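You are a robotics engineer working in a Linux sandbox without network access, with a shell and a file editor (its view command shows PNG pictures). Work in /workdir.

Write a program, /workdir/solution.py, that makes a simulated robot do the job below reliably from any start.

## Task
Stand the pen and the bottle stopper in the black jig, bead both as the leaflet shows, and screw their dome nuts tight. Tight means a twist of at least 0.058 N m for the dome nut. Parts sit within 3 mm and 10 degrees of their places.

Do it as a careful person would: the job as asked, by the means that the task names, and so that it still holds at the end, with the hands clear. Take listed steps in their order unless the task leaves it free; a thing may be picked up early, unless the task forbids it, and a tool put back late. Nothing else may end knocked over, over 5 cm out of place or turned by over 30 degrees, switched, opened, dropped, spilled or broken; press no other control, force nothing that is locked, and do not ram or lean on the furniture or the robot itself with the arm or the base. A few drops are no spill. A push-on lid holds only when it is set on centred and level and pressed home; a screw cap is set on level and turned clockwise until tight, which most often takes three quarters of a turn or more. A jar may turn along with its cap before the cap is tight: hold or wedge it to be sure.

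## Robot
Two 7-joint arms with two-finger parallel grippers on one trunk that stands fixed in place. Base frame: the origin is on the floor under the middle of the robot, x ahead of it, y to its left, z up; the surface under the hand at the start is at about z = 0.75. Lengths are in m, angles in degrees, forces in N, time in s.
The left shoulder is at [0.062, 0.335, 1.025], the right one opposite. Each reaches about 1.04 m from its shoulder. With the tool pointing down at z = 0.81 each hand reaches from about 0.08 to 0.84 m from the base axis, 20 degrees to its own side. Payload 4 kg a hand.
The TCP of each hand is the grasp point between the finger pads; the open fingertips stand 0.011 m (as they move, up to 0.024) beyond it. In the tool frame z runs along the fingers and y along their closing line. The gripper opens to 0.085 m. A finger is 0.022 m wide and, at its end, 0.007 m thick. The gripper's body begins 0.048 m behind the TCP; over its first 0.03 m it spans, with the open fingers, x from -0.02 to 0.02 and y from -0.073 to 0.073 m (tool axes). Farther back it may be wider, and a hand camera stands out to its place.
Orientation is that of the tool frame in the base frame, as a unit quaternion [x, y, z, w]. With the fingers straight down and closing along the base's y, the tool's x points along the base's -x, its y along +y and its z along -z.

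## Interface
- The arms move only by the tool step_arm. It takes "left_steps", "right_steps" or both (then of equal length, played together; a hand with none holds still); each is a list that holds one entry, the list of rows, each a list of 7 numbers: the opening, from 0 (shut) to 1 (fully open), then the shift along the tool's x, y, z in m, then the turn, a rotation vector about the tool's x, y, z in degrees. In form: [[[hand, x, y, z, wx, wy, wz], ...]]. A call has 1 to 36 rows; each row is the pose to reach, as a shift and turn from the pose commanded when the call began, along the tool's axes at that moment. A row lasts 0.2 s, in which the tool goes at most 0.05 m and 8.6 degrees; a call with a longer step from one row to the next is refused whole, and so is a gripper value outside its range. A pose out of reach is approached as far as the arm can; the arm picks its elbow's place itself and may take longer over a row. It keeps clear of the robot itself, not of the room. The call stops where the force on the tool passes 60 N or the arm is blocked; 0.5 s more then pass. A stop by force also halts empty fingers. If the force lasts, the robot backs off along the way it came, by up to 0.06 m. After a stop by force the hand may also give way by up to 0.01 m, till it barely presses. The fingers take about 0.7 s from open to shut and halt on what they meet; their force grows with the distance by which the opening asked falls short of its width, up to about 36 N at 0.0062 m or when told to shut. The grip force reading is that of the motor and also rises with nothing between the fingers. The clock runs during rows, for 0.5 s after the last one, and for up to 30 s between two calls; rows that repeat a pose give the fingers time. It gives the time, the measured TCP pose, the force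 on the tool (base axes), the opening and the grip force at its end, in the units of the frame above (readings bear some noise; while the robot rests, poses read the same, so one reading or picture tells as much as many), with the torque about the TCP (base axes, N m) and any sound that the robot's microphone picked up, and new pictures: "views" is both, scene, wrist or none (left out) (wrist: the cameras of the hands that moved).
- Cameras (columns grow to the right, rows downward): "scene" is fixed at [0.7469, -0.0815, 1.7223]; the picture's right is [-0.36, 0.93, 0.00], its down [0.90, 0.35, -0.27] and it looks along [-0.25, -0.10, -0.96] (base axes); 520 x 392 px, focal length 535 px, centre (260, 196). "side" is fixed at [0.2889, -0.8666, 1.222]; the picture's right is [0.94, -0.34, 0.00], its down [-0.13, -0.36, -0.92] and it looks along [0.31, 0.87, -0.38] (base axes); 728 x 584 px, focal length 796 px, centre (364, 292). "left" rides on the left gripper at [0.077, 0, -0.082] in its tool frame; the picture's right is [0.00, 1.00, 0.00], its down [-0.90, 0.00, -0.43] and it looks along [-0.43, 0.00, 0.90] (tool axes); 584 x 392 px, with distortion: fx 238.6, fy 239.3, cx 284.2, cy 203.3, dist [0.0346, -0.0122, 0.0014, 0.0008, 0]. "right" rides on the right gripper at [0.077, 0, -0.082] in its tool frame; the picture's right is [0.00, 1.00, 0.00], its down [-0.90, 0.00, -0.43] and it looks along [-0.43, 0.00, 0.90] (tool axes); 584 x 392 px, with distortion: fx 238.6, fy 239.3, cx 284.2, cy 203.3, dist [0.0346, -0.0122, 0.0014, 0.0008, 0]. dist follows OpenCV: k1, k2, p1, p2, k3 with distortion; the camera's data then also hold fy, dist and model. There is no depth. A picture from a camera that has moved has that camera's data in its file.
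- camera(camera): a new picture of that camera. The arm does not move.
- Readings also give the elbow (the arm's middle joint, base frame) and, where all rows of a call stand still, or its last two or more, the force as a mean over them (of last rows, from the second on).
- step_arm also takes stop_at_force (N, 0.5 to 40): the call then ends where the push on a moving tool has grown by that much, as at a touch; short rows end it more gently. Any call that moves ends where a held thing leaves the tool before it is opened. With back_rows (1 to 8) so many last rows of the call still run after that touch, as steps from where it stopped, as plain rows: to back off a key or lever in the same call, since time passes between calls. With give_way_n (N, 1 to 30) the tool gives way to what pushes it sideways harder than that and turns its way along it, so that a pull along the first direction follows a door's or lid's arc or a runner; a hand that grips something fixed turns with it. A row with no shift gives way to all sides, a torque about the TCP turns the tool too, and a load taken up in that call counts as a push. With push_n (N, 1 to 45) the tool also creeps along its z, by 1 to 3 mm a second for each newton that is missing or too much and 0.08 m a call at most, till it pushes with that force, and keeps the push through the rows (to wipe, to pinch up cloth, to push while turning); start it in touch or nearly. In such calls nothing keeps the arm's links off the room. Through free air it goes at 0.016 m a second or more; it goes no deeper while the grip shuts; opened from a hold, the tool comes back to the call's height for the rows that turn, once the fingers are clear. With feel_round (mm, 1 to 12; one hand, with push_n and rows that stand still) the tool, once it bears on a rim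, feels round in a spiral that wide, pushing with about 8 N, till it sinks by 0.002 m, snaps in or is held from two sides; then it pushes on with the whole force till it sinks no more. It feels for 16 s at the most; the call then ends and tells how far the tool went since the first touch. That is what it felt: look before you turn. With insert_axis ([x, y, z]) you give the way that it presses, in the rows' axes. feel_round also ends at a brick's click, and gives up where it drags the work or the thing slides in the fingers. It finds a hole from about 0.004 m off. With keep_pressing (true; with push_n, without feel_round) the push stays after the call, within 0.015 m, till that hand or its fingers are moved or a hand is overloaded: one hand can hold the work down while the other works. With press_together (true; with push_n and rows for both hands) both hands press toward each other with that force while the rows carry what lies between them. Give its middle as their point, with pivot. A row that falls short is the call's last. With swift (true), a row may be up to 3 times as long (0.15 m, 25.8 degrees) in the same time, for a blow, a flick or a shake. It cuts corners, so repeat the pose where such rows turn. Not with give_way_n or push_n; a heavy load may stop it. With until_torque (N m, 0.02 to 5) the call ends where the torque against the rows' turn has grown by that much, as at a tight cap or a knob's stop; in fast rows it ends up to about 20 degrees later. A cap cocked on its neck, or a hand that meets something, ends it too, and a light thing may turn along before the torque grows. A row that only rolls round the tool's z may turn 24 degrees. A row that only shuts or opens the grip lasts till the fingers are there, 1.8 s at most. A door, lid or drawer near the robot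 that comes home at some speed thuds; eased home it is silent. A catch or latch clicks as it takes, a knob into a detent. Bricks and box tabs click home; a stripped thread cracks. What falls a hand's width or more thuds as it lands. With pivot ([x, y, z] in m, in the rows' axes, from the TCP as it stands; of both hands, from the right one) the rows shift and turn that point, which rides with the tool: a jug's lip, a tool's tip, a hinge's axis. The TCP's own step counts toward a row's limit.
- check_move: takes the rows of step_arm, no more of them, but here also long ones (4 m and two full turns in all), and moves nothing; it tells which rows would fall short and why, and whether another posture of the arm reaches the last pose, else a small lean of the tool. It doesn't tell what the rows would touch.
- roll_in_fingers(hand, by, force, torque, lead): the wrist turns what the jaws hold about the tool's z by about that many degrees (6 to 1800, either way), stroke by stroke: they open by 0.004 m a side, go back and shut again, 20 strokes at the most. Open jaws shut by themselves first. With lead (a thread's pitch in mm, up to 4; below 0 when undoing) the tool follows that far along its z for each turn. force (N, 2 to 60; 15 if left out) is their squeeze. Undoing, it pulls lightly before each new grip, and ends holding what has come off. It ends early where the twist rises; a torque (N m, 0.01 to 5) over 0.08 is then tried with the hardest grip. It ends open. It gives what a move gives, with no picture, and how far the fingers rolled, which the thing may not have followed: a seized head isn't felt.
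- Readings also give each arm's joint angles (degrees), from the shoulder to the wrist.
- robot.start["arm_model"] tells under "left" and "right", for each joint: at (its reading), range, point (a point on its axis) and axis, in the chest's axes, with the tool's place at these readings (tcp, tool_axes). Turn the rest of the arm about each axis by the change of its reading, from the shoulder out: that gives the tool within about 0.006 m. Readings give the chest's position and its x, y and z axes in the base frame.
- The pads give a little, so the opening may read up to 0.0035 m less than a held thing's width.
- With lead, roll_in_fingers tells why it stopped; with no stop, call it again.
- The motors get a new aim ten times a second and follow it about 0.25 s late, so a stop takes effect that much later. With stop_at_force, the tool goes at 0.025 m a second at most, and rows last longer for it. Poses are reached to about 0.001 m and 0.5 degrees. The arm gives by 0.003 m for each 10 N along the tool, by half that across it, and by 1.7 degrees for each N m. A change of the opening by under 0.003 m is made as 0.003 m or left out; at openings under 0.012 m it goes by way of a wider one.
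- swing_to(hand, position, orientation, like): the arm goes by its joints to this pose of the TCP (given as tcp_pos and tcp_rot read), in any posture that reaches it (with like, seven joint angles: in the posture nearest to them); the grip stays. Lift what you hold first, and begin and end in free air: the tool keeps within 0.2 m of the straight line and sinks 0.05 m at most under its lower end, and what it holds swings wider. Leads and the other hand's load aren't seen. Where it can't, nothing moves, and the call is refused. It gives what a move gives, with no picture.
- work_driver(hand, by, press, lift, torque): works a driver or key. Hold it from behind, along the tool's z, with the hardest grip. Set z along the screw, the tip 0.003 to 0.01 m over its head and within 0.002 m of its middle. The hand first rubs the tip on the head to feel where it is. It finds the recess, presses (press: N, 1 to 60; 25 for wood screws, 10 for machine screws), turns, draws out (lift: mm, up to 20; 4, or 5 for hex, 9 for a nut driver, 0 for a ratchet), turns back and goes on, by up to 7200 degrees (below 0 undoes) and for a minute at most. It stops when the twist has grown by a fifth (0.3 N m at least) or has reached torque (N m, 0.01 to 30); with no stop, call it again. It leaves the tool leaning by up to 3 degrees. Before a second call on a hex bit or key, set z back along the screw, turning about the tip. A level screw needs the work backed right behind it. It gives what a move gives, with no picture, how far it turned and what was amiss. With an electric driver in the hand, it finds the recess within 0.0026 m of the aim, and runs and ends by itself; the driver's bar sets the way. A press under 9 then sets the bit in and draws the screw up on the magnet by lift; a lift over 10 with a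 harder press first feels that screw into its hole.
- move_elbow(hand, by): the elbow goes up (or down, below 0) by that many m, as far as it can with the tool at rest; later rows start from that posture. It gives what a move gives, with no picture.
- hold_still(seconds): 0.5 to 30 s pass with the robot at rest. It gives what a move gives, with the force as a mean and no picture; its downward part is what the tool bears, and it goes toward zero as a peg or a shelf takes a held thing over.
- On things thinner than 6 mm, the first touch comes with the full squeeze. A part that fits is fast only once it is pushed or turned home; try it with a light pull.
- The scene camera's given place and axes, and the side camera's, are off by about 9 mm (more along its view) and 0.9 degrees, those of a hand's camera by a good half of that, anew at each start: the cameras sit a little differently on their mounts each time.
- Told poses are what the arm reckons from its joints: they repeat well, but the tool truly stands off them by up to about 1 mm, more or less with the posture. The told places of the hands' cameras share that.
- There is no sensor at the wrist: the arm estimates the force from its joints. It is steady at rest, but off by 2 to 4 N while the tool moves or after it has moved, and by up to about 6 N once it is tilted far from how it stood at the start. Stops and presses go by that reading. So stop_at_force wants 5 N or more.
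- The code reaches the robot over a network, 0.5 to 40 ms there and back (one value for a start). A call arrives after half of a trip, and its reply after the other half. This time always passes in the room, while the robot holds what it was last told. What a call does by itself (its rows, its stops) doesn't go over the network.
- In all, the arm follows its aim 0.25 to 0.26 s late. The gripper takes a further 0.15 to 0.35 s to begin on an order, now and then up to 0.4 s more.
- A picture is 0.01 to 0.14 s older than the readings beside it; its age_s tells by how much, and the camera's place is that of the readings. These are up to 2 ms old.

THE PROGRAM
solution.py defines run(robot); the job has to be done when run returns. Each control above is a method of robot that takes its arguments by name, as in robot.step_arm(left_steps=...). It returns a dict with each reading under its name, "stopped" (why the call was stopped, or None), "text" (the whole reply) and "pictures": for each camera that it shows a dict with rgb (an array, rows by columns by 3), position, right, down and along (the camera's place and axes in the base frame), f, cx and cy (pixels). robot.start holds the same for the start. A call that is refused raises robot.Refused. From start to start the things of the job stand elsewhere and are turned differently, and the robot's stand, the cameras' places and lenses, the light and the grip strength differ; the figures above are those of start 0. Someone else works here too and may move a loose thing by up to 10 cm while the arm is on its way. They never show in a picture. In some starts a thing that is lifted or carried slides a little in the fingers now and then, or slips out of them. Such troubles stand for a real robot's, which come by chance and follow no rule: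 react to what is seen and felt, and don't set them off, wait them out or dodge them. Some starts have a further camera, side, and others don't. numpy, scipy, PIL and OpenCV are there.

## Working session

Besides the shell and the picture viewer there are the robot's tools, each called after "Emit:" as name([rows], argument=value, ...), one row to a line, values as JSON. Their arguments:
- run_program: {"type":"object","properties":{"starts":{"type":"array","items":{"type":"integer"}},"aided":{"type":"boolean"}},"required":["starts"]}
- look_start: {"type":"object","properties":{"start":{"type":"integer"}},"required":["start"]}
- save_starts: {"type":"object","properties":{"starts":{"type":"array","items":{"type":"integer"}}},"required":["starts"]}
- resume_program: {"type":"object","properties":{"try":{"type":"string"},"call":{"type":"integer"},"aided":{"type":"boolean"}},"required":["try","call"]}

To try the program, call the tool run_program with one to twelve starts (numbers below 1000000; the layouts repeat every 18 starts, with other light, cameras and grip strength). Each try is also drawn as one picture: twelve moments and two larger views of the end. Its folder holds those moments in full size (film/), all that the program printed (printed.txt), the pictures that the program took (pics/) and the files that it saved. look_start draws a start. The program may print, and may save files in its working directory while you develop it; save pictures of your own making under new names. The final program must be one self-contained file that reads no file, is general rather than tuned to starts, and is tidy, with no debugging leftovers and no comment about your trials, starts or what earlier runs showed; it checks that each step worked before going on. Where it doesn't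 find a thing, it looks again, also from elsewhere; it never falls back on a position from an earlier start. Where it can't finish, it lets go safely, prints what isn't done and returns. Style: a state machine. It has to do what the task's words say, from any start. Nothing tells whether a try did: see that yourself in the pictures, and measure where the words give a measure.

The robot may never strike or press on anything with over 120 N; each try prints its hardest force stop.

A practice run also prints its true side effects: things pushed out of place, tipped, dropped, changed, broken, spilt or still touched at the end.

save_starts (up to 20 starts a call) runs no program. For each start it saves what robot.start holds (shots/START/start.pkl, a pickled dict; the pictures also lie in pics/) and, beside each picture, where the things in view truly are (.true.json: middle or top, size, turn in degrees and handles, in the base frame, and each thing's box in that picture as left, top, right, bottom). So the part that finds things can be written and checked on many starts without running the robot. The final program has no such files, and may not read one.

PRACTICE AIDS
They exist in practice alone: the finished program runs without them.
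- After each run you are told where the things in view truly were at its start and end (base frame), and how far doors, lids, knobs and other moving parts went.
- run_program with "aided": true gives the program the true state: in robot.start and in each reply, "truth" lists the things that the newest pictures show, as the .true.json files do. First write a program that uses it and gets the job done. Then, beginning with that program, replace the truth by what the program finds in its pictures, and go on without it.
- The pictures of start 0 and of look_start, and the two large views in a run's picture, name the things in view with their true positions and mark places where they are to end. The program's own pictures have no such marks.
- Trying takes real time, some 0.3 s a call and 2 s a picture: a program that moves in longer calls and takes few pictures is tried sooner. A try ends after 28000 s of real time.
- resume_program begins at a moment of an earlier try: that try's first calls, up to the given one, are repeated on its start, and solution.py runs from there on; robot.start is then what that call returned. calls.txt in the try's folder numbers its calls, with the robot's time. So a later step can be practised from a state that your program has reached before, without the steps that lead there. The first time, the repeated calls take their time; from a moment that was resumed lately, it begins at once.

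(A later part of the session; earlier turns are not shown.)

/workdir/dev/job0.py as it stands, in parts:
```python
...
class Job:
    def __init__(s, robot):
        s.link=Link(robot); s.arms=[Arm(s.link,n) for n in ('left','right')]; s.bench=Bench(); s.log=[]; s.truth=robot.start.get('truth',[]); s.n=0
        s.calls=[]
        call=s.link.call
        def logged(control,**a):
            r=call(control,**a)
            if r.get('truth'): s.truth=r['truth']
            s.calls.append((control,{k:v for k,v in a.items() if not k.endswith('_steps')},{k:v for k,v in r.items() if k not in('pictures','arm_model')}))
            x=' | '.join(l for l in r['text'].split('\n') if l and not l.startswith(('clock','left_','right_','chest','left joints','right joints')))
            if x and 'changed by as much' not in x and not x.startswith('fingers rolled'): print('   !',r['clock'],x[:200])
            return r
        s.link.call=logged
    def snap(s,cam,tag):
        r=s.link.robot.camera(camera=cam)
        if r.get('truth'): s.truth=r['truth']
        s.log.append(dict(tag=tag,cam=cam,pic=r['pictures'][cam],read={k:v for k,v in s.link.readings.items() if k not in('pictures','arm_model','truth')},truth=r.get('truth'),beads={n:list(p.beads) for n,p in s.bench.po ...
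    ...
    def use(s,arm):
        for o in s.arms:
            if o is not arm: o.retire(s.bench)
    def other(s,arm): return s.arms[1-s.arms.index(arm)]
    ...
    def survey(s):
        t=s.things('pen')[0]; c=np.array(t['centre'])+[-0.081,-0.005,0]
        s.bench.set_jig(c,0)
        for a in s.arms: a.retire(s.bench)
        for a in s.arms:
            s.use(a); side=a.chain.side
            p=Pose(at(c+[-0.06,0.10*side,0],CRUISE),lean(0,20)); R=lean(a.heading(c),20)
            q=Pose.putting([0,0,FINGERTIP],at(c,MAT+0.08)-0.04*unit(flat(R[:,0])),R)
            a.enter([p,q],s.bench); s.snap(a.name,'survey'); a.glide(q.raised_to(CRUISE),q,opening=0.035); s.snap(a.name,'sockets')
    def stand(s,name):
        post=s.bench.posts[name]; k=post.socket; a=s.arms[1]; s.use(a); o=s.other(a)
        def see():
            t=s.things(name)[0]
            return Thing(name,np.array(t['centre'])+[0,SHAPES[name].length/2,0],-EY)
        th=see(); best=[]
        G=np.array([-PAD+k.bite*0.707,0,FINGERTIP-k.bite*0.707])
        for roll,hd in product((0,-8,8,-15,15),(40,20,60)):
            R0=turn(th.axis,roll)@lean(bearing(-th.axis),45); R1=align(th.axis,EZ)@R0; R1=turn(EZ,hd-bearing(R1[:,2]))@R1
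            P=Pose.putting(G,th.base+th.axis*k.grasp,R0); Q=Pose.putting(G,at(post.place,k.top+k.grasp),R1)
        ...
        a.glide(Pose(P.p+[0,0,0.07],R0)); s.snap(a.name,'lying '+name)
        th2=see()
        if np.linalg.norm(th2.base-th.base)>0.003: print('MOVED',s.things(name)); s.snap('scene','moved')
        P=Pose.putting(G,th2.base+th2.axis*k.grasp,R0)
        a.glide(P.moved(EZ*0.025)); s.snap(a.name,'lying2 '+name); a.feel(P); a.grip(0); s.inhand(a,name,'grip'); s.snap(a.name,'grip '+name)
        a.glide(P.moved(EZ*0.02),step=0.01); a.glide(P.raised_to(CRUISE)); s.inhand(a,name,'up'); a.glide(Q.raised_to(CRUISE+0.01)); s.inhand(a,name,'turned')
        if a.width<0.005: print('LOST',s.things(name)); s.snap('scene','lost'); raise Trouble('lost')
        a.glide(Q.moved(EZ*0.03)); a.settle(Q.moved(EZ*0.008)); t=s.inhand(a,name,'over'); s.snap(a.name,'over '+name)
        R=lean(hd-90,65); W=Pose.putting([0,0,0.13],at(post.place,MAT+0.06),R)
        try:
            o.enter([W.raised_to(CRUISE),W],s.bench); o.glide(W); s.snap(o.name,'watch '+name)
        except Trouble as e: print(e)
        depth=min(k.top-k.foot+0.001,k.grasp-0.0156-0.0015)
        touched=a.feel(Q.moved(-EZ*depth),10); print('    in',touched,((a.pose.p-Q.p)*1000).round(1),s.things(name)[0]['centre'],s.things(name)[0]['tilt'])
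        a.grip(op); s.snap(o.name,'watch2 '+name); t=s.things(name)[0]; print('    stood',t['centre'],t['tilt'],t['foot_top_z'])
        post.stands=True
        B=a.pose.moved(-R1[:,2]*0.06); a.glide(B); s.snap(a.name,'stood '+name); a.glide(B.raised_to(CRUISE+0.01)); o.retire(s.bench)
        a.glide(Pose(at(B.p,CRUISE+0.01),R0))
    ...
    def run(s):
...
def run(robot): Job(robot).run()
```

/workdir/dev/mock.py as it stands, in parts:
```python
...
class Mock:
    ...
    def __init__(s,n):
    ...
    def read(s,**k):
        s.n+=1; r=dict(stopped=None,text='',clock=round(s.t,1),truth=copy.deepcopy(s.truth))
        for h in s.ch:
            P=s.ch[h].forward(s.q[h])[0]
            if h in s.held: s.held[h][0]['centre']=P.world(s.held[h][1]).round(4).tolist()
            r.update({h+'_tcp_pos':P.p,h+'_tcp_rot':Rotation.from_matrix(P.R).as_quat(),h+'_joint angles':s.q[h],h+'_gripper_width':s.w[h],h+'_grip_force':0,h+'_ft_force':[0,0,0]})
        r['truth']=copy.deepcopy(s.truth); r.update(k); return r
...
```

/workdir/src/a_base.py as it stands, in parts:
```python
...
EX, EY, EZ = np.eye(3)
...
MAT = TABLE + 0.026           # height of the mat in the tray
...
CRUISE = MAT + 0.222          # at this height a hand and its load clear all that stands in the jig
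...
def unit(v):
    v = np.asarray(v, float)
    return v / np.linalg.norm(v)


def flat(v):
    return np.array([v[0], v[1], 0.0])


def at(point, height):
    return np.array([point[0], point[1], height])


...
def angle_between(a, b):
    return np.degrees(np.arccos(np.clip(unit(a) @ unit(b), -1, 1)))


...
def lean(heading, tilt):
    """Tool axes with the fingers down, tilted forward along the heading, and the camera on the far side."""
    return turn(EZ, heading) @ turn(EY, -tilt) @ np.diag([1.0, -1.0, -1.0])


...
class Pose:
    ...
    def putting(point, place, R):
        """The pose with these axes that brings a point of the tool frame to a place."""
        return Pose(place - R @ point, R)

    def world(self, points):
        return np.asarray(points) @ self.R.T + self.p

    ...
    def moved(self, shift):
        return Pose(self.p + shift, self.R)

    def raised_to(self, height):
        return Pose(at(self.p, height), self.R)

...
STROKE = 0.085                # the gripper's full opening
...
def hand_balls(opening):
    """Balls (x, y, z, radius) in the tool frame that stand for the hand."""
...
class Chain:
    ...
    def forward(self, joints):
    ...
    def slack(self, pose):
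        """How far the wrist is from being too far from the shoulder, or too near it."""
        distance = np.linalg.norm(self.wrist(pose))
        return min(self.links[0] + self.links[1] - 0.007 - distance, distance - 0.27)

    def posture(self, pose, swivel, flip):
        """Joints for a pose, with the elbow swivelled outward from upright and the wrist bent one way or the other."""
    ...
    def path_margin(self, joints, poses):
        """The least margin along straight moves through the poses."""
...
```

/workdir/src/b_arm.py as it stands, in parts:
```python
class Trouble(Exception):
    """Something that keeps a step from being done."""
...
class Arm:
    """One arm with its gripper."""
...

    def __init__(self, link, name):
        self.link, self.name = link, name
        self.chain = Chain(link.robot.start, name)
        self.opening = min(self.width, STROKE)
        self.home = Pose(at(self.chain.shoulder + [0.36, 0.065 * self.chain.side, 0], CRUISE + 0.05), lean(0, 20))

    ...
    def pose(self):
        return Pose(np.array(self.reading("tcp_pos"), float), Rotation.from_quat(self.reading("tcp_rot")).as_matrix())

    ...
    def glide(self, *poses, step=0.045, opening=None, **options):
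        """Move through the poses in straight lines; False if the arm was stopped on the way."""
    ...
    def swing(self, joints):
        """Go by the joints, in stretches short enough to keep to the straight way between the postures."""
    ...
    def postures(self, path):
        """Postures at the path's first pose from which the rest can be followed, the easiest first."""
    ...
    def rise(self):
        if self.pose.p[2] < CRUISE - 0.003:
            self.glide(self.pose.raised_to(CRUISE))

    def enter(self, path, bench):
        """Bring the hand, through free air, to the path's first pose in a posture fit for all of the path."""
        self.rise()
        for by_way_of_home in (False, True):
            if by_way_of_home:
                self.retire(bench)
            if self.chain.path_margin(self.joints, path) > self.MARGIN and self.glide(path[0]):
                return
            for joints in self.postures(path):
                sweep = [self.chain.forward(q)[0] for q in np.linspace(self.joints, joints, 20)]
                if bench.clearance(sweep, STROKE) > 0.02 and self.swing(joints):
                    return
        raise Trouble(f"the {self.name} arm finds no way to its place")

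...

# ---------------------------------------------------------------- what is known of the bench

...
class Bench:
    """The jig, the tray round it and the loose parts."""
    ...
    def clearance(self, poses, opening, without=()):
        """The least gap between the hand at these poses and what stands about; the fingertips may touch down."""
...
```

```bash
cd /workdir; cat > /tmp/sw.py <<'EOF'
import sys; sys.path.insert(0,'/workdir/dev')
import mock,os,io,contextlib
from mock import *
os.chdir('/tmp')
for n in (0,1,3,8,12):
    m=Mock(n); J=mock.Job(m); out=[]
    old=mock.Arm.swing
    def sw(a,q):
        S=[a.chain.forward(x) for x in np.linspace(a.joints,q,25)]; o=J.other(a); O=o.chain.forward(o.joints)
        pts=lambda f:np.concatenate([np.linspace(f[1][3],f[1][5],5),np.linspace(f[1][5],f[0].p,5)])
        d=min(np.linalg.norm(pts(f)[:,None]-pts(O)[None],axis=2).min() for f in S)
        P=np.array([f[0].p for f in S]); W=np.array([f[1][5] for f in S])
        out.append(f"{a.name[0]} t{m.t:.0f} dq {np.abs(q-a.joints).max():.0f} to {q.round().astype(int).tolist()} clear {J.bench.clearance([f[0] for f in S],0.085):.3f} other {d:.2f} tcp {P.min(0).round(2)} {P.max(0).round(2)} wristx {W[:,0].min():.2f}")
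        return old(a,q)
    mock.Arm.swing=sw
    with contextlib.redirect_stdout(io.StringIO()): J.run()
    mock.Arm.swing=old
    print(n); print('\n'.join(out))
EOF
python3 /tmp/sw.py
```

```text
0
l t1 dq 161 to [-98, 24, -107, 113, 30, 57, -19] clear 0.237 other 0.40 tcp [0.42 0.08 1.04] [0.48 0.4  1.1 ] wristx 0.31
r t8 dq 160 to [-98, 24, -107, 113, 30, 57, -19] clear 0.203 other 0.66 tcp [ 0.42 -0.4   0.95] [ 0.5  -0.37  1.05] wristx 0.31
r t29 dq 97 to [-17, 66, -73, 55, 22, 67, 63] clear 0.034 other 0.49 tcp [ 0.55 -0.09  1.  ] [ 0.68 -0.04  1.  ] wristx 0.46
l t50 dq 86 to [-39, 50, -77, 133, -14, -28, 63] clear 0.178 other 0.14 tcp [0.42 0.06 1.  ] [0.52 0.4  1.06] wristx 0.31
l t66 dq 80 to [-98, 24, -107, 113, 30, 57, -19] clear 0.135 other 0.14 tcp [0.42 0.06 1.04] [0.52 0.4  1.07] wristx 0.31
l t91 dq 90 to [-16, 40, -61, 128, -8, -33, 43] clear 0.046 other 0.14 tcp [ 0.42 -0.02  1.  ] [0.52 0.4  1.05] wristx 0.31
l t109 dq 80 to [-98, 24, -107, 113, 30, 57, -19] clear 0.089 other 0.14 tcp [ 0.42 -0.02  1.04] [0.52 0.4  1.06] wristx 0.31
r t117 dq 114 to [-29, 33, -67, 96, 44, 56, -35] clear 0.056 other 0.57 tcp [ 0.54 -0.21  0.98] [ 0.57 -0.15  1.01] wristx 0.46
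r t377 dq 88 to [-98, 24, -107, 113, 30, 57, -19] clear 0.088 other 0.54 tcp [ 0.42 -0.4   1.05] [ 0.59 -0.11  1.06] wristx 0.31
l t401 dq 94 to [-98, 24, -107, 113, 30, 57, -19] clear 0.037 other 0.42 tcp [ 0.42 -0.02  1.  ] [0.59 0.4  1.14] wristx 0.31
r t427 dq 107 to [-98, 24, -107, 113, 30, 57, -19] clear 0.075 other 0.50 tcp [ 0.42 -0.4   1.04] [ 0.59 -0.11  1.06] wristx 0.31
l t432 dq 147 to [-8, 68, -77, 136, -17, -90, 65] clear 0.062 other 0.42 tcp [0.42 0.   1.01] [0.56 0.4  1.16] wristx 0.28
l t458 dq 143 to [-98, 24, -107, 113, 30, 57, -19] clear 0.092 other 0.42 tcp [0.42 0.   1.05] [0.55 0.4  1.18] wristx 0.28
l t464 dq 144 to [46, 45, -29, 112, -57, -82, 33] clear 0.027 other 0.32 tcp [ 0.42 -0.1   1.  ] [0.61 0.4  1.11] wristx 0.23
l t490 dq 143 to [-98, 24, -107, 113, 30, 57, -19] clear 0.068 other 0.31 tcp [ 0.42 -0.11  1.04] [0.6  0.4  1.12] wristx 0.23
1
l t1 dq 158 to [-98, 24, -107, 113, 30, 57, -19] clear 0.251 other 0.40 tcp [0.42 0.16 1.05] [0.45 0.4  1.07] wristx 0.31
r t9 dq 166 to [-98, 24, -107, 113, 30, 57, -19] clear 0.219 other 0.64 tcp [ 0.42 -0.4   1.05] [ 0.49 -0.23  1.05] wristx 0.31
r t30 dq 90 to [-5, 67, -72, 49, 25, 64, 57] clear 0.034 other 0.40 tcp [0.56 0.   0.99] [0.68 0.06 1.  ] wristx 0.47
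l t50 dq 69 to [-59, 50, -77, 133, 18, -13, 41] clear 0.178 other 0.14 tcp [0.42 0.16 1.  ] [0.52 0.4  1.05] wristx 0.31
l t64 dq 70 to [-98, 24, -107, 113, 30, 57, -19] clear 0.111 other 0.13 tcp [0.42 0.16 1.  ] [0.52 0.4  1.05] wristx 0.31
l t88 dq 83 to [-42, 49, -77, 133, -11, -26, 61] clear 0.047 other 0.14 tcp [0.42 0.08 1.  ] [0.52 0.4  1.05] wristx 0.31
l t105 dq 78 to [-98, 24, -107, 113, 30, 57, -19] clear 0.089 other 0.14 tcp [0.42 0.08 1.04] [0.52 0.4  1.07] wristx 0.31
r t136 dq 60 to [-22, 42, -82, 98, 57, 65, -46] clear 0.022 other 0.38 tcp [ 0.52 -0.11  0.96] [0.59 0.07 1.  ] wristx 0.42
r t416 dq 91 to [33, 41, -31, 127, 141, 79, -154] clear 0.028 other 0.37 tcp [ 0.54 -0.07  0.98] [0.63 0.05 1.02] wristx 0.25
l t427 dq 118 to [-1, 49, -66, 63, 45, 88, -27] clear 0.048 other 0.16 tcp [0.42 0.08 1.01] [0.58 0.4  1.12] wristx 0.31
r t443 dq 131 to [-98, 24, -107, 113, 30, 57, -19] clear 0.073 other 0.37 tcp [ 0.42 -0.41  0.99] [0.6  0.05 1.05] wristx 0.25
l t449 dq 145 to [35, 41, -31, 128, -50, -86, 24] clear 0.029 other 0.40 tcp [ 0.42 -0.03  0.99] [0.56 0.4  1.06] wristx 0.23
l t476 dq 137 to [-98, 24, -107, 113, 30, 57, -19] clear 0.064 other 0.40 tcp [ 0.42 -0.03  1.04] [0.57 0.4  1.08] wristx 0.23
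3
l t1 dq 167 to [-98, 24, -107, 113, 30, 57, -19] clear 0.302 other 0.37 tcp [0.42 0.17 1.04] [0.45 0.4  1.1 ] wristx 0.31
r t9 dq 157 to [-98, 24, -107, 113, 30, 57, -19] clear 0.313 other 0.60 tcp [ 0.42 -0.4   1.05] [ 0.44 -0.2   1.1 ] wristx 0.31
r t31 dq 105 to [-5, 71, -68, 28, 22, 76, 75] clear 0.041 other 0.53 tcp [ 0.65 -0.09  1.  ] [ 0.77 -0.04  1.  ] wristx 0.55
l t51 dq 83 to [-18, 35, -36, 116, 54, -27, -15] clear 0.178 other 0.14 tcp [0.42 0.06 1.  ] [0.64 0.4  1.05] wristx 0.31
l t67 dq 77 to [-98, 24, -107, 113, 30, 57, -19] clear 0.135 other 0.14 tcp [0.42 0.06 1.05] [0.64 0.4  1.05] wristx 0.31
r t76 dq 17 to [-28, 62, -78, 74, 22, 60, 60] clear 0.046 other 0.52 tcp [ 0.61 -0.08  1.  ] [ 0.65 -0.06  1.01] wristx 0.61
l t93 dq 94 to [-4, 37, -35, 112, 32, -24, -1] clear 0.047 other 0.14 tcp [ 0.42 -0.02  1.  ] [0.63 0.4  1.05] wristx 0.31
l t110 dq 89 to [-98, 24, -107, 113, 30, 57, -19] clear 0.089 other 0.14 tcp [ 0.42 -0.02  1.04] [0.63 0.4  1.05] wristx 0.31
r t206 dq 101 to [-98, 24, -107, 113, 30, 57, -19] clear 0.087 other 0.58 tcp [ 0.42 -0.4   1.05] [ 0.69 -0.11  1.07] wristx 0.31
r t405 dq 112 to [-10, 55, -60, 50, 53, 74, -23] clear 0.052 other 0.69 tcp [ 0.42 -0.4   1.  ] [ 0.76 -0.21  1.16] wristx 0.31
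l t431 dq 116 to [-11, 59, -63, 121, -11, -66, 54] clear 0.062 other 0.46 tcp [0.42 0.   1.01] [0.66 0.4  1.16] wristx 0.31
r t463 dq 130 to [12, 50, -24, 38, 19, 90, -7] clear 0.051 other 0.16 tcp [ 0.42 -0.4   1.01] [ 0.68 -0.12  1.13] wristx 0.31
r t475 dq 114 to [-98, 24, -107, 113, 30, 57, -19] clear 0.074 other 0.20 tcp [ 0.42 -0.4   1.05] [ 0.7  -0.11  1.1 ] wristx 0.31
l t484 dq 145 to [-98, 24, -107, 113, 30, 57, -19] clear 0.084 other 0.33 tcp [ 0.42 -0.1   1.05] [0.69 0.4  1.24] wristx 0.31
8
l t1 dq 167 to [-98, 24, -107, 113, 30, 57, -19] clear 0.288 other 0.35 tcp [0.42 0.17 1.03] [0.44 0.4  1.06] wristx 0.31
r t9 dq 164 to [-98, 24, -107, 113, 30, 57, -19] clear 0.308 other 0.58 tcp [ 0.42 -0.4   1.05] [ 0.44 -0.18  1.11] wristx 0.31
r t30 dq 97 to [1, 70, -69, 34, 28, 62, 71] clear 0.047 other 0.45 tcp [0.65 0.01 0.99] [0.77 0.06 1.  ] wristx 0.56
l t50 dq 87 to [-33, 35, -36, 116, 80, -33, -31] clear 0.178 other 0.14 tcp [0.42 0.16 1.  ] [0.65 0.41 1.05] wristx 0.31
l t67 dq 88 to [-98, 24, -107, 113, 30, 57, -19] clear 0.135 other 0.14 tcp [0.42 0.16 1.05] [0.66 0.41 1.07] wristx 0.31
l t92 dq 85 to [-20, 35, -36, 116, 58, -28, -17] clear 0.047 other 0.14 tcp [0.42 0.08 1.  ] [0.63 0.4  1.05] wristx 0.31
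l t109 dq 78 to [-98, 24, -107, 113, 30, 57, -19] clear 0.090 other 0.14 tcp [0.42 0.08 1.05] [0.64 0.4  1.05] wristx 0.31
r t183 dq 126 to [-98, 24, -107, 113, 30, 57, -19] clear 0.077 other 0.43 tcp [ 0.42 -0.4   1.04] [0.71 0.07 1.09] wristx 0.31
l t381 dq 90 to [-26, 46, -72, 81, 56, 67, -38] clear 0.103 other 0.66 tcp [0.42 0.22 1.  ] [0.64 0.4  1.09] wristx 0.31
r t427 dq 107 to [23, 44, -29, 114, 150, 67, -150] clear 0.034 other 0.38 tcp [ 0.64 -0.11  0.99] [0.75 0.05 1.04] wristx 0.35
r t453 dq 128 to [-98, 24, -107, 113, 30, 57, -19] clear 0.079 other 0.40 tcp [ 0.42 -0.43  1.01] [0.68 0.05 1.05] wristx 0.31
l t458 dq 133 to [25, 44, -29, 117, -40, -74, 31] clear 0.040 other 0.43 tcp [ 0.42 -0.01  1.  ] [0.65 0.4  1.07] wristx 0.31
l t485 dq 126 to [-98, 24, -107, 113, 30, 57, -19] clear 0.072 other 0.43 tcp [ 0.42 -0.    1.05] [0.65 0.4  1.09] wristx 0.31
12
l t1 dq 174 to [-98, 24, -107, 113, 30, 57, -19] clear 0.220 other 0.36 tcp [0.42 0.24 1.03] [0.49 0.4  1.05] wristx 0.31
r t9 dq 161 to [-98, 24, -107, 113, 30, 57, -19] clear 0.249 other 0.52 tcp [ 0.42 -0.4   1.05] [ 0.47 -0.12  1.11] wristx 0.31
r t30 dq 86 to [2, 68, -71, 44, 26, 65, 55] clear 0.034 other 0.36 tcp [0.56 0.05 0.99] [0.68 0.11 1.  ] wristx 0.47
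l t50 dq 78 to [-63, 40, -63, 131, 81, -23, -19] clear 0.176 other 0.14 tcp [0.42 0.21 1.  ] [0.56 0.41 1.05] wristx 0.31
l t66 dq 75 to [-98, 24, -107, 113, 30, 57, -19] clear 0.132 other 0.14 tcp [0.42 0.21 1.05] [0.58 0.42 1.06] wristx 0.31
l t91 dq 112 to [-54, 60, -87, 134, -34, -23, 93] clear 0.047 other 0.14 tcp [0.42 0.13 1.  ] [0.52 0.4  1.09] wristx 0.31
l t109 dq 111 to [-98, 24, -107, 113, 30, 57, -19] clear 0.089 other 0.14 tcp [0.42 0.13 1.05] [0.52 0.4  1.1 ] wristx 0.31
r t184 dq 128 to [-98, 24, -107, 113, 30, 57, -19] clear 0.078 other 0.33 tcp [ 0.42 -0.4   1.05] [0.63 0.12 1.08] wristx 0.31
l t381 dq 75 to [-44, 41, -86, 102, 57, 64, -48] clear 0.102 other 0.68 tcp [0.42 0.27 1.  ] [0.54 0.4  1.06] wristx 0.31
r t425 dq 95 to [39, 43, -30, 119, 137, 77, -150] clear 0.024 other 0.32 tcp [ 0.54 -0.03  0.98] [0.63 0.1  1.02] wristx 0.25
r t449 dq 136 to [-98, 24, -107, 113, 30, 57, -19] clear 0.072 other 0.32 tcp [ 0.42 -0.4   0.99] [0.61 0.1  1.05] wristx 0.25
r t455 dq 133 to [16, 40, -32, 136, -15, -76, 22] clear 0.069 other 0.41 tcp [ 0.42 -0.4   1.  ] [0.56 0.01 1.05] wristx 0.28
r t481 dq 124 to [-98, 24, -107, 113, 30, 57, -19] clear 0.095 other 0.41 tcp [ 0.42 -0.4   1.03] [0.55 0.01 1.05] wristx 0.28
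```

```bash
cd /workdir; python3 - <<'EOF'
s=open('src/b_arm.py').read()
a=s.index('    def enter(self, path, bench):'); b=s.index('# ---------------------------------------------------------------- what is known')
s=s[:a]+'''    def gates(self, pose):
        """Poses in free air, behind and above the given one, at which the arm may change its posture."""
        back = unit(flat(self.chain.shoulder - pose.p))
        gates = [pose.moved(back * behind + EZ * above) for behind, above in ((0.1, 0.05), (0.04, 0.08), (0, 0.08))]
        return [gate for gate in gates if self.chain.slack(gate) > 0] + [pose]

    def gap(self, poses):
        """The least gap between this hand, at these poses, and the bench or the other arm."""
        balls = hand_balls(STROKE)
        elbow, wrist = self.partner.chain.forward(self.partner.joints)[1][[3, 5]]
        others = np.vstack([self.partner.pose.world(balls[:, :3]), np.linspace(elbow, wrist, 7)])
        radii = balls[:, 3, None] + np.r_[balls[:, 3], [0.05] * 7]
        gaps = [(np.linalg.norm(pose.world(balls[:, :3])[:, None] - others, axis=2) - radii).min() for pose in poses]
        return min(self.bench.clearance(poses, STROKE), *gaps)

    def sweep_gap(self, joints):
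        return self.gap([self.chain.forward(q)[0] for q in np.linspace(self.joints, joints, 20)])

    def enter(self, path):
        """Bring the hand, through free air, to the path's first pose in a posture fit for all of the path."""
        self.rise()
        for by_way_of_home in (False, True):
            if by_way_of_home:
                self.retire()
            if self.chain.path_margin(self.joints, path) > self.MARGIN and self.glide(path[0]):
                return
            for gate in self.gates(path[0]):
                for joints in self.postures([gate, *path]):
                    if self.sweep_gap(joints) > 0.03 and self.swing(joints) and self.glide(path[0]):
                        return
        raise Trouble(f"the {self.name} arm finds no way to its place")

    def retire(self):
        """Go to the waiting place at the arm's own side."""
        if np.linalg.norm(self.pose.p - self.home.p) < 0.01 and angle_between(self.pose.R[:, 0], self.home.R[:, 0]) < 5:
            return
        self.rise()
        if self.chain.path_margin(self.joints, [self.home]) > self.MARGIN and self.glide(self.home):
            return
        joints = self.chain.posture(self.home, 35, 1)
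        if self.sweep_gap(joints) < 0.08:
            self.glide(*[gate for gate in self.gates(self.pose) if self.chain.path_margin(self.joints, [gate]) > 0][:1])
        if not self.swing(joints):
            raise Trouble(f"the {self.name} arm can't get to its waiting place")


'''+s[b:]
s=s.replace('''    def __init__(self, link, name):
        self.link, self.name = link, name
''','''    def __init__(self, link, bench, name):
        self.link, self.bench, self.name, self.partner = link, bench, name, None
''')
open('src/b_arm.py','w').write(s)
s=open('dev/job0.py').read()
s=s.replace("s.arms=[Arm(s.link,n) for n in ('left','right')]; s.bench=Bench();","s.bench=Bench(); s.arms=[Arm(s.link,s.bench,n) for n in ('left','right')]; s.arms[0].partner,s.arms[1].partner=s.arms[::-1];")
s=s.replace(',s.bench)',')').replace('retire(s.bench)','retire()')
s=s.replace("Arm(s.link,s.bench,n)","Arm(s.link,s.bench,n)")
s=s.replace("a=s.arms[1]; s.use(a); o=s.other(a)","""a=s.arms[1]; o=s.other(a)
        if name=='pen': a.retire()
        W=Pose.putting([0,0,0.16],at(post.place,MAT+0.04),lean(-55,68))
        try:
            if name=='pen': o.enter([W.raised_to(CRUISE),W,W.moved(-EY*0.085)])
            o.glide(W)
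        except Trouble as e: print(e)""")
s=s.replace("""        R=lean(hd-90,65); W=Pose.putting([0,0,0.13],at(post.place,MAT+0.06),R)
        try:
            o.enter([W.raised_to(CRUISE),W]); o.glide(W); s.snap(o.name,'watch '+name)
        except Trouble as e: print(e)
""","        s.snap(o.name,'watch '+name)\n")
s=s.replace("a.glide(B.raised_to(CRUISE+0.01)); o.retire()","a.glide(B.raised_to(CRUISE+0.01))")
s=s.replace("W=Pose.putting([0,0,0.16],at(post.place,MAT+0.04),lean(-55,68))","W=Pose.putting([0,0,0.16],at(s.bench.posts['pen'].place,MAT+0.04),lean(-55,68))").replace(",W,W.moved(-EY*0.085)])",",W])")
open('dev/job0.py','w').write(s)
EOF
cat src/a_base.py src/b_arm.py dev/job0.py > solution.py;  python3 dev/mock.py 0 1 3 4 5 6 8 9 12 17; python3 /tmp/sw.py | cut -c1-150 | head -60
```

```text
0 t 476 calls 289 swings 22 margin 8 ['pen roll 0 hd 40', 'stopper roll 0 hd 40', 'hold pen left -30 80 0.041', 'hold stopper left -10 80 0.021'] gap 0.021 ['0.0', '0.0']
1 t 481 calls 291 swings 23 margin 12 ['pen roll 0 hd 40', 'stopper roll 0 hd 40', 'hold pen right 20 80 0.019', 'hold stopper left -10 80 0.021'] gap 0.015 ['0.0', '0.0']
3 t 473 calls 286 swings 18 margin 14 ['pen roll 8 hd 40', 'stopper roll 0 hd 40', 'hold pen left -30 80 0.041', 'hold stopper left -10 80 0.021'] gap 0.018 ['5.0', '0.0']
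4 t 472 calls 287 swings 19 margin 13 ['pen roll 0 hd 40', 'stopper roll 0 hd 40', 'hold pen left -30 80 0.041', 'hold stopper left -10 80 0.021'] gap 0.022 ['0.0', '0.0']
5 t 475 calls 287 swings 19 margin 12 ['pen roll 0 hd 40', 'stopper roll 0 hd 40', 'hold pen left -30 80 0.041', 'hold stopper left -10 80 0.021'] gap 0.019 ['0.0', '0.0']
6 t 482 calls 291 swings 23 margin 9 ['pen roll 0 hd 40', 'stopper roll 0 hd 40', 'hold pen right 20 80 0.019', 'hold stopper left -10 80 0.021'] gap 0.016 ['0.0', '0.0']
8 t 486 calls 292 swings 24 margin 12 ['pen roll 15 hd 40', 'stopper roll 0 hd 40', 'hold pen right 20 80 0.019', 'hold stopper left -10 80 0.021'] gap 0.016 ['1.5', '4.5']
9 t 473 calls 288 swings 20 margin 10 ['pen roll 0 hd 40', 'stopper roll 0 hd 40', 'hold pen left -30 80 0.041', 'hold stopper left -10 80 0.021'] gap 0.023 ['0.0', '0.0']
12 t 482 calls 292 swings 24 margin 6 ['pen roll 0 hd 40', 'stopper roll 0 hd 40', 'hold pen right 20 80 0.019', 'hold stopper right 30 80 0.039'] gap 0.016 ['0.0', '0.0']
17 t 475 calls 288 swings 22 margin 8 ['pen roll 15 hd 40', 'stopper roll 0 hd 40', 'hold pen right 20 80 0.019', 'hold stopper right 30 80 0.039'] gap 0.015 ['0.0', '2.5']
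0
l t0 dq 161 to [-98, 24, -107, 113, 30, 57, -19] clear 0.237 other 0.40 tcp [0.42 0.08 1.04] [0.48 0.4  1.1 ] wristx 0.31
r t7 dq 160 to [-98, 24, -107, 113, 30, 57, -19] clear 0.203 other 0.66 tcp [ 0.42 -0.4   0.95] [ 0.5  -0.37  1.05] wristx 0.31
l t31 dq 75 to [-65, 32, -84, 133, 69, -18, -23] clear 0.210 other 0.52 tcp [0.42 0.11 1.04] [0.53 0.4  1.08] wristx 0.31
r t37 dq 71 to [-31, 58, -82, 75, 20, 62, 57] clear 0.125 other 0.26 tcp [ 0.42 -0.4   1.05] [ 0.59 -0.09  1.1 ] wristx 0.31
l t103 dq 91 to [-98, 24, -107, 113, 30, 57, -19] clear 0.137 other 0.25 tcp [0.42 0.09 0.99] [0.55 0.4  1.05] wristx 0.31
r t107 dq 113 to [-53, 26, -92, 105, 38, 60, -35] clear 0.066 other 0.57 tcp [ 0.47 -0.23  1.01] [ 0.55 -0.15  1.05] wristx 0.37
l t390 dq 94 to [-98, 24, -107, 113, 30, 57, -19] clear 0.037 other 0.42 tcp [ 0.42 -0.02  1.  ] [0.59 0.4  1.14] wristx 0.31
r t394 dq 80 to [-36, 39, -85, 90, 52, 71, -40] clear 0.124 other 0.64 tcp [ 0.42 -0.4   1.05] [ 0.57 -0.23  1.08] wristx 0.31
l t420 dq 131 to [-13, 48, -79, 133, -30, -74, 57] clear 0.128 other 0.42 tcp [ 0.42 -0.    1.05] [0.55 0.4  1.16] wristx 0.28
l t446 dq 50 to [45, 34, -37, 127, -66, -88, 31] clear 0.043 other 0.37 tcp [ 0.46 -0.04  0.99] [0.54 0.   1.06] wristx 0.16
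l t471 dq 145 to [-98, 24, -107, 113, 30, 57, -19] clear 0.074 other 0.34 tcp [ 0.42 -0.07  1.04] [0.53 0.4  1.1 ] wristx 0.16
1
l t0 dq 158 to [-98, 24, -107, 113, 30, 57, -19] clear 0.251 other 0.40 tcp [0.42 0.16 1.05] [0.45 0.4  1.07] wristx 0.31
r t7 dq 166 to [-98, 24, -107, 113, 30, 57, -19] clear 0.219 other 0.64 tcp [ 0.42 -0.4   1.04] [ 0.49 -0.23  1.05] wristx 0.31
l t31 dq 102 to [-75, 21, -63, 130, 102, -45, -46] clear 0.168 other 0.61 tcp [0.42 0.21 1.05] [0.58 0.43 1.09] wristx 0.31
r t38 dq 79 to [-20, 58, -80, 71, 25, 59, 49] clear 0.119 other 0.27 tcp [ 0.42 -0.4   1.05] [0.59 0.   1.1 ] wristx 0.31
l t105 dq 83 to [-98, 24, -107, 113, 30, 57, -19] clear 0.134 other 0.25 tcp [0.42 0.19 1.  ] [0.56 0.41 1.05] wristx 0.31
r t131 dq 68 to [-44, 25, -95, 107, 38, 60, -36] clear 0.045 other 0.38 tcp [ 0.43 -0.15  1.  ] [0.59 0.07 1.05] wristx 0.34
r t413 dq 93 to [24, 28, -44, 130, 132, 73, -145] clear 0.032 other 0.39 tcp [ 0.51 -0.09  0.99] [0.6  0.03 1.09] wristx 0.22
l t424 dq 104 to [-15, 40, -79, 78, 41, 89, -33] clear 0.137 other 0.21 tcp [0.42 0.13 1.05] [0.49 0.4  1.1 ] wristx 0.31
r t442 dq 126 to [-98, 24, -107, 113, 30, 57, -19] clear 0.116 other 0.39 tcp [ 0.42 -0.4   1.  ] [0.57 0.03 1.09] wristx 0.22
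l t447 dq 146 to [27, 28, -45, 131, -59, -81, 35] clear 0.111 other 0.35 tcp [ 0.42 -0.06  1.04] [0.51 0.4  1.09] wristx 0.20
l t475 dq 138 to [-98, 24, -107, 113, 30, 57, -19] clear 0.103 other 0.39 tcp [ 0.42 -0.02  1.05] [0.53 0.4  1.1 ] wristx 0.20
3
l t0 dq 167 to [-98, 24, -107, 113, 30, 57, -19] clear 0.302 other 0.37 tcp [0.42 0.17 1.04] [0.45 0.4  1.1 ] wristx 0.31
r t7 dq 157 to [-98, 24, -107, 113, 30, 57, -19] clear 0.313 other 0.60 tcp [ 0.42 -0.4   1.05] [ 0.44 -0.2   1.1 ] wristx 0.31
l t31 dq 92 to [-46, 25, -50, 128, 80, -37, -30] clear 0.258 other 0.54 tcp [0.42 0.13 1.04] [0.58 0.4  1.05] wristx 0.31
r t38 dq 80 to [-23, 61, -76, 59, 22, 65, 66] clear 0.133 other 0.26 tcp [ 0.42 -0.4   1.05] [ 0.68 -0.08  1.13] wristx 0.31
l t105 dq 85 to [-98, 24, -107, 113, 30, 57, -19] clear 0.137 other 0.25 tcp [0.42 0.09 1.  ] [0.64 0.4  1.05] wristx 0.31
r t196 dq 102 to [-98, 24, -107, 113, 30, 57, -19] clear 0.140 other 0.58 tcp [ 0.42 -0.4   1.03] [ 0.6  -0.15  1.05] wristx 0.31
r t396 dq 99 to [-23, 45, -71, 71, 52, 74, -31] clear 0.123 other 0.67 tcp [ 0.42 -0.4   1.05] [ 0.66 -0.22  1.13] wristx 0.31
l t422 dq 107 to [-15, 39, -62, 125, -18, -55, 43] clear 0.143 other 0.46 tcp [0.42 0.02 1.05] [0.62 0.4  1.14] wristx 0.31
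8
l t0 dq 167 to [-98, 24, -107, 113, 30, 57, -19] clear 0.288 other 0.35 tcp [0.42 0.17 1.03] [0.44 0.4  1.06] wristx 0.31
r t7 dq 164 to [-98, 24, -107, 113, 30, 57, -19] clear 0.308 other 0.58 tcp [ 0.42 -0.4   1.05] [ 0.44 -0.18  1.11] wristx 0.31
l t31 dq 100 to [-59, 27, -47, 125, 100, -46, -40] clear 0.244 other 0.63 tcp [0.42 0.22 1.05] [0.6  0.44 1.07] wristx 0.31
r t39 dq 86 to [-15, 61, -77, 63, 31, 54, 60] clear 0.134 other 0.27 tcp [ 0.42 -0.4   1.05] [0.68 0.01 1.13] wristx 0.31
l t105 dq 89 to [-98, 24, -107, 113, 30, 57, -19] clear 0.137 other 0.25 tcp [0.42 0.19 1.  ] [0.65 0.42 1.06] wristx 0.31
r t175 dq 116 to [-98, 24, -107, 113, 30, 57, -19] clear 0.115 other 0.43 tcp [ 0.42 -0.4   1.05] [0.61 0.02 1.06] wristx 0.31
l t373 dq 75 to [-41, 38, -88, 94, 52, 70, -42] clear 0.195 other 0.65 tcp [0.42 0.24 1.05] [0.55 0.4  1.08] wristx 0.31
r t420 dq 102 to [18, 32, -39, 131, 145, 71, -150] clear 0.034 other 0.39 tcp [ 0.55 -0.12  1.  ] [ 0.7  -0.    1.08] wristx 0.27
r t447 dq 131 to [-98, 24, -107, 113, 30, 57, -19] clear 0.132 other 0.43 tcp [ 0.42 -0.43  1.  ] [ 0.61 -0.    1.06] wristx 0.27
l t452 dq 121 to [21, 32, -39, 132, 133, 79, -150] clear 0.109 other 0.47 tcp [0.42 0.05 0.99] [0.58 0.41 1.06] wristx 0.25
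l t481 dq 131 to [-98, 24, -107, 113, 30, 57, -19] clear 0.112 other 0.47 tcp [0.42 0.05 0.99] [0.58 0.42 1.06] wristx 0.25
12
l t0 dq 173 to [-98, 24, -107, 113, 30, 57, -19] clear 0.200 other 0.36 tcp [0.42 0.24 1.02] [0.49 0.4  1.05] wristx 0.31
r t7 dq 161 to [-98, 24, -107, 113, 30, 57, -19] clear 0.249 other 0.52 tcp [ 0.42 -0.4   1.05] [ 0.47 -0.12  1.11] wristx 0.31
l t31 dq 110 to [-88, 23, -57, 135, 113, -55, -39] clear 0.197 other 0.66 tcp [0.41 0.26 1.05] [0.55 0.47 1.07] wristx 0.25
r t38 dq 87 to [-11, 52, -65, 68, 9, 55, 57] clear 0.115 other 0.28 tcp [ 0.42 -0.4   1.05] [0.6  0.05 1.1 ] wristx 0.31
r t73 dq 41 to [-32, 52, -94, 102, 32, 44, 30] clear 0.045 other 0.21 tcp [ 0.44 -0.    1.01] [0.55 0.09 1.05] wristx 0.44
l t108 dq 90 to [-98, 24, -107, 113, 30, 57, -19] clear 0.132 other 0.25 tcp [0.42 0.24 1.  ] [0.58 0.44 1.05] wristx 0.31
r t178 dq 110 to [-98, 24, -107, 113, 30, 57, -19] clear 0.111 other 0.36 tcp [ 0.42 -0.4   1.05] [0.55 0.06 1.06] wristx 0.31
l t374 dq 55 to [-64, 35, -107, 110, 48, 69, -48] clear 0.190 other 0.68 tcp [0.41 0.28 1.05] [0.45 0.4  1.05] wristx 0.31
r t419 dq 87 to [32, 31, -40, 122, 129, 73, -142] clear 0.031 other 0.34 tcp [ 0.51 -0.02  1.  ] [0.6  0.07 1.09] wristx 0.22
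r t445 dq 133 to [-98, 24, -107, 113, 30, 57, -19] clear 0.115 other 0.37 tcp [ 0.42 -0.4   0.99] [0.54 0.03 1.06] wristx 0.18
r t450 dq 117 to [5, 27, -46, 132, -23, -60, 29] clear 0.129 other 0.41 tcp [ 0.42 -0.4   1.04] [0.55 0.01 1.09] wristx 0.28
r t477 dq 120 to [-98, 24, -107, 113, 30, 57, -19] clear 0.132 other 0.42 tcp [ 0.42 -0.4   1.04] [ 0.51 -0.01  1.09] wristx 0.25
```

```bash
cd /workdir; python3 - <<'EOF'
s=open('src/a_base.py').read()
s=s.replace('''        """How far the wrist is from being too far from the shoulder, or too near it."""
        distance = np.linalg.norm(self.wrist(pose))
        return min(self.links[0] + self.links[1] - 0.007 - distance, distance - 0.27)''','''        """How far the wrist is from being too far from the shoulder, or too near it or the trunk."""
        wrist = self.wrist(pose)
        distance = np.linalg.norm(wrist)
        return min(self.links[0] + self.links[1] - 0.007 - distance, distance - 0.27, wrist[0] - 0.14)''')
open('src/a_base.py','w').write(s)
EOF
cat src/a_base.py src/b_arm.py dev/job0.py > solution.py;  python3 dev/mock.py 0 1 3 8 12 17
```

```text
0 t 476 calls 289 swings 22 margin 8 ['pen roll 0 hd 40', 'stopper roll 0 hd 40', 'hold pen left -30 80 0.041', 'hold stopper left -10 80 0.021'] gap 0.021 ['0.0', '0.0']
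1 t 481 calls 291 swings 23 margin 12 ['pen roll 0 hd 40', 'stopper roll 0 hd 40', 'hold pen right 20 80 0.019', 'hold stopper left -10 80 0.021'] gap 0.015 ['0.0', '0.0']
3 t 473 calls 286 swings 18 margin 14 ['pen roll 8 hd 40', 'stopper roll 0 hd 40', 'hold pen left -30 80 0.041', 'hold stopper left -10 80 0.021'] gap 0.018 ['5.0', '0.0']
8 t 486 calls 292 swings 24 margin 12 ['pen roll 15 hd 40', 'stopper roll 0 hd 40', 'hold pen right 20 80 0.019', 'hold stopper left -10 80 0.021'] gap 0.016 ['1.5', '4.5']
12 t 482 calls 292 swings 24 margin 6 ['pen roll 0 hd 40', 'stopper roll 0 hd 40', 'hold pen right 20 80 0.019', 'hold stopper right 30 80 0.039'] gap 0.016 ['0.0', '0.0']
17 t 475 calls 288 swings 22 margin 8 ['pen roll 15 hd 40', 'stopper roll 0 hd 40', 'hold pen right 20 80 0.019', 'hold stopper right 30 80 0.039'] gap 0.015 ['0.0', '2.5']
```

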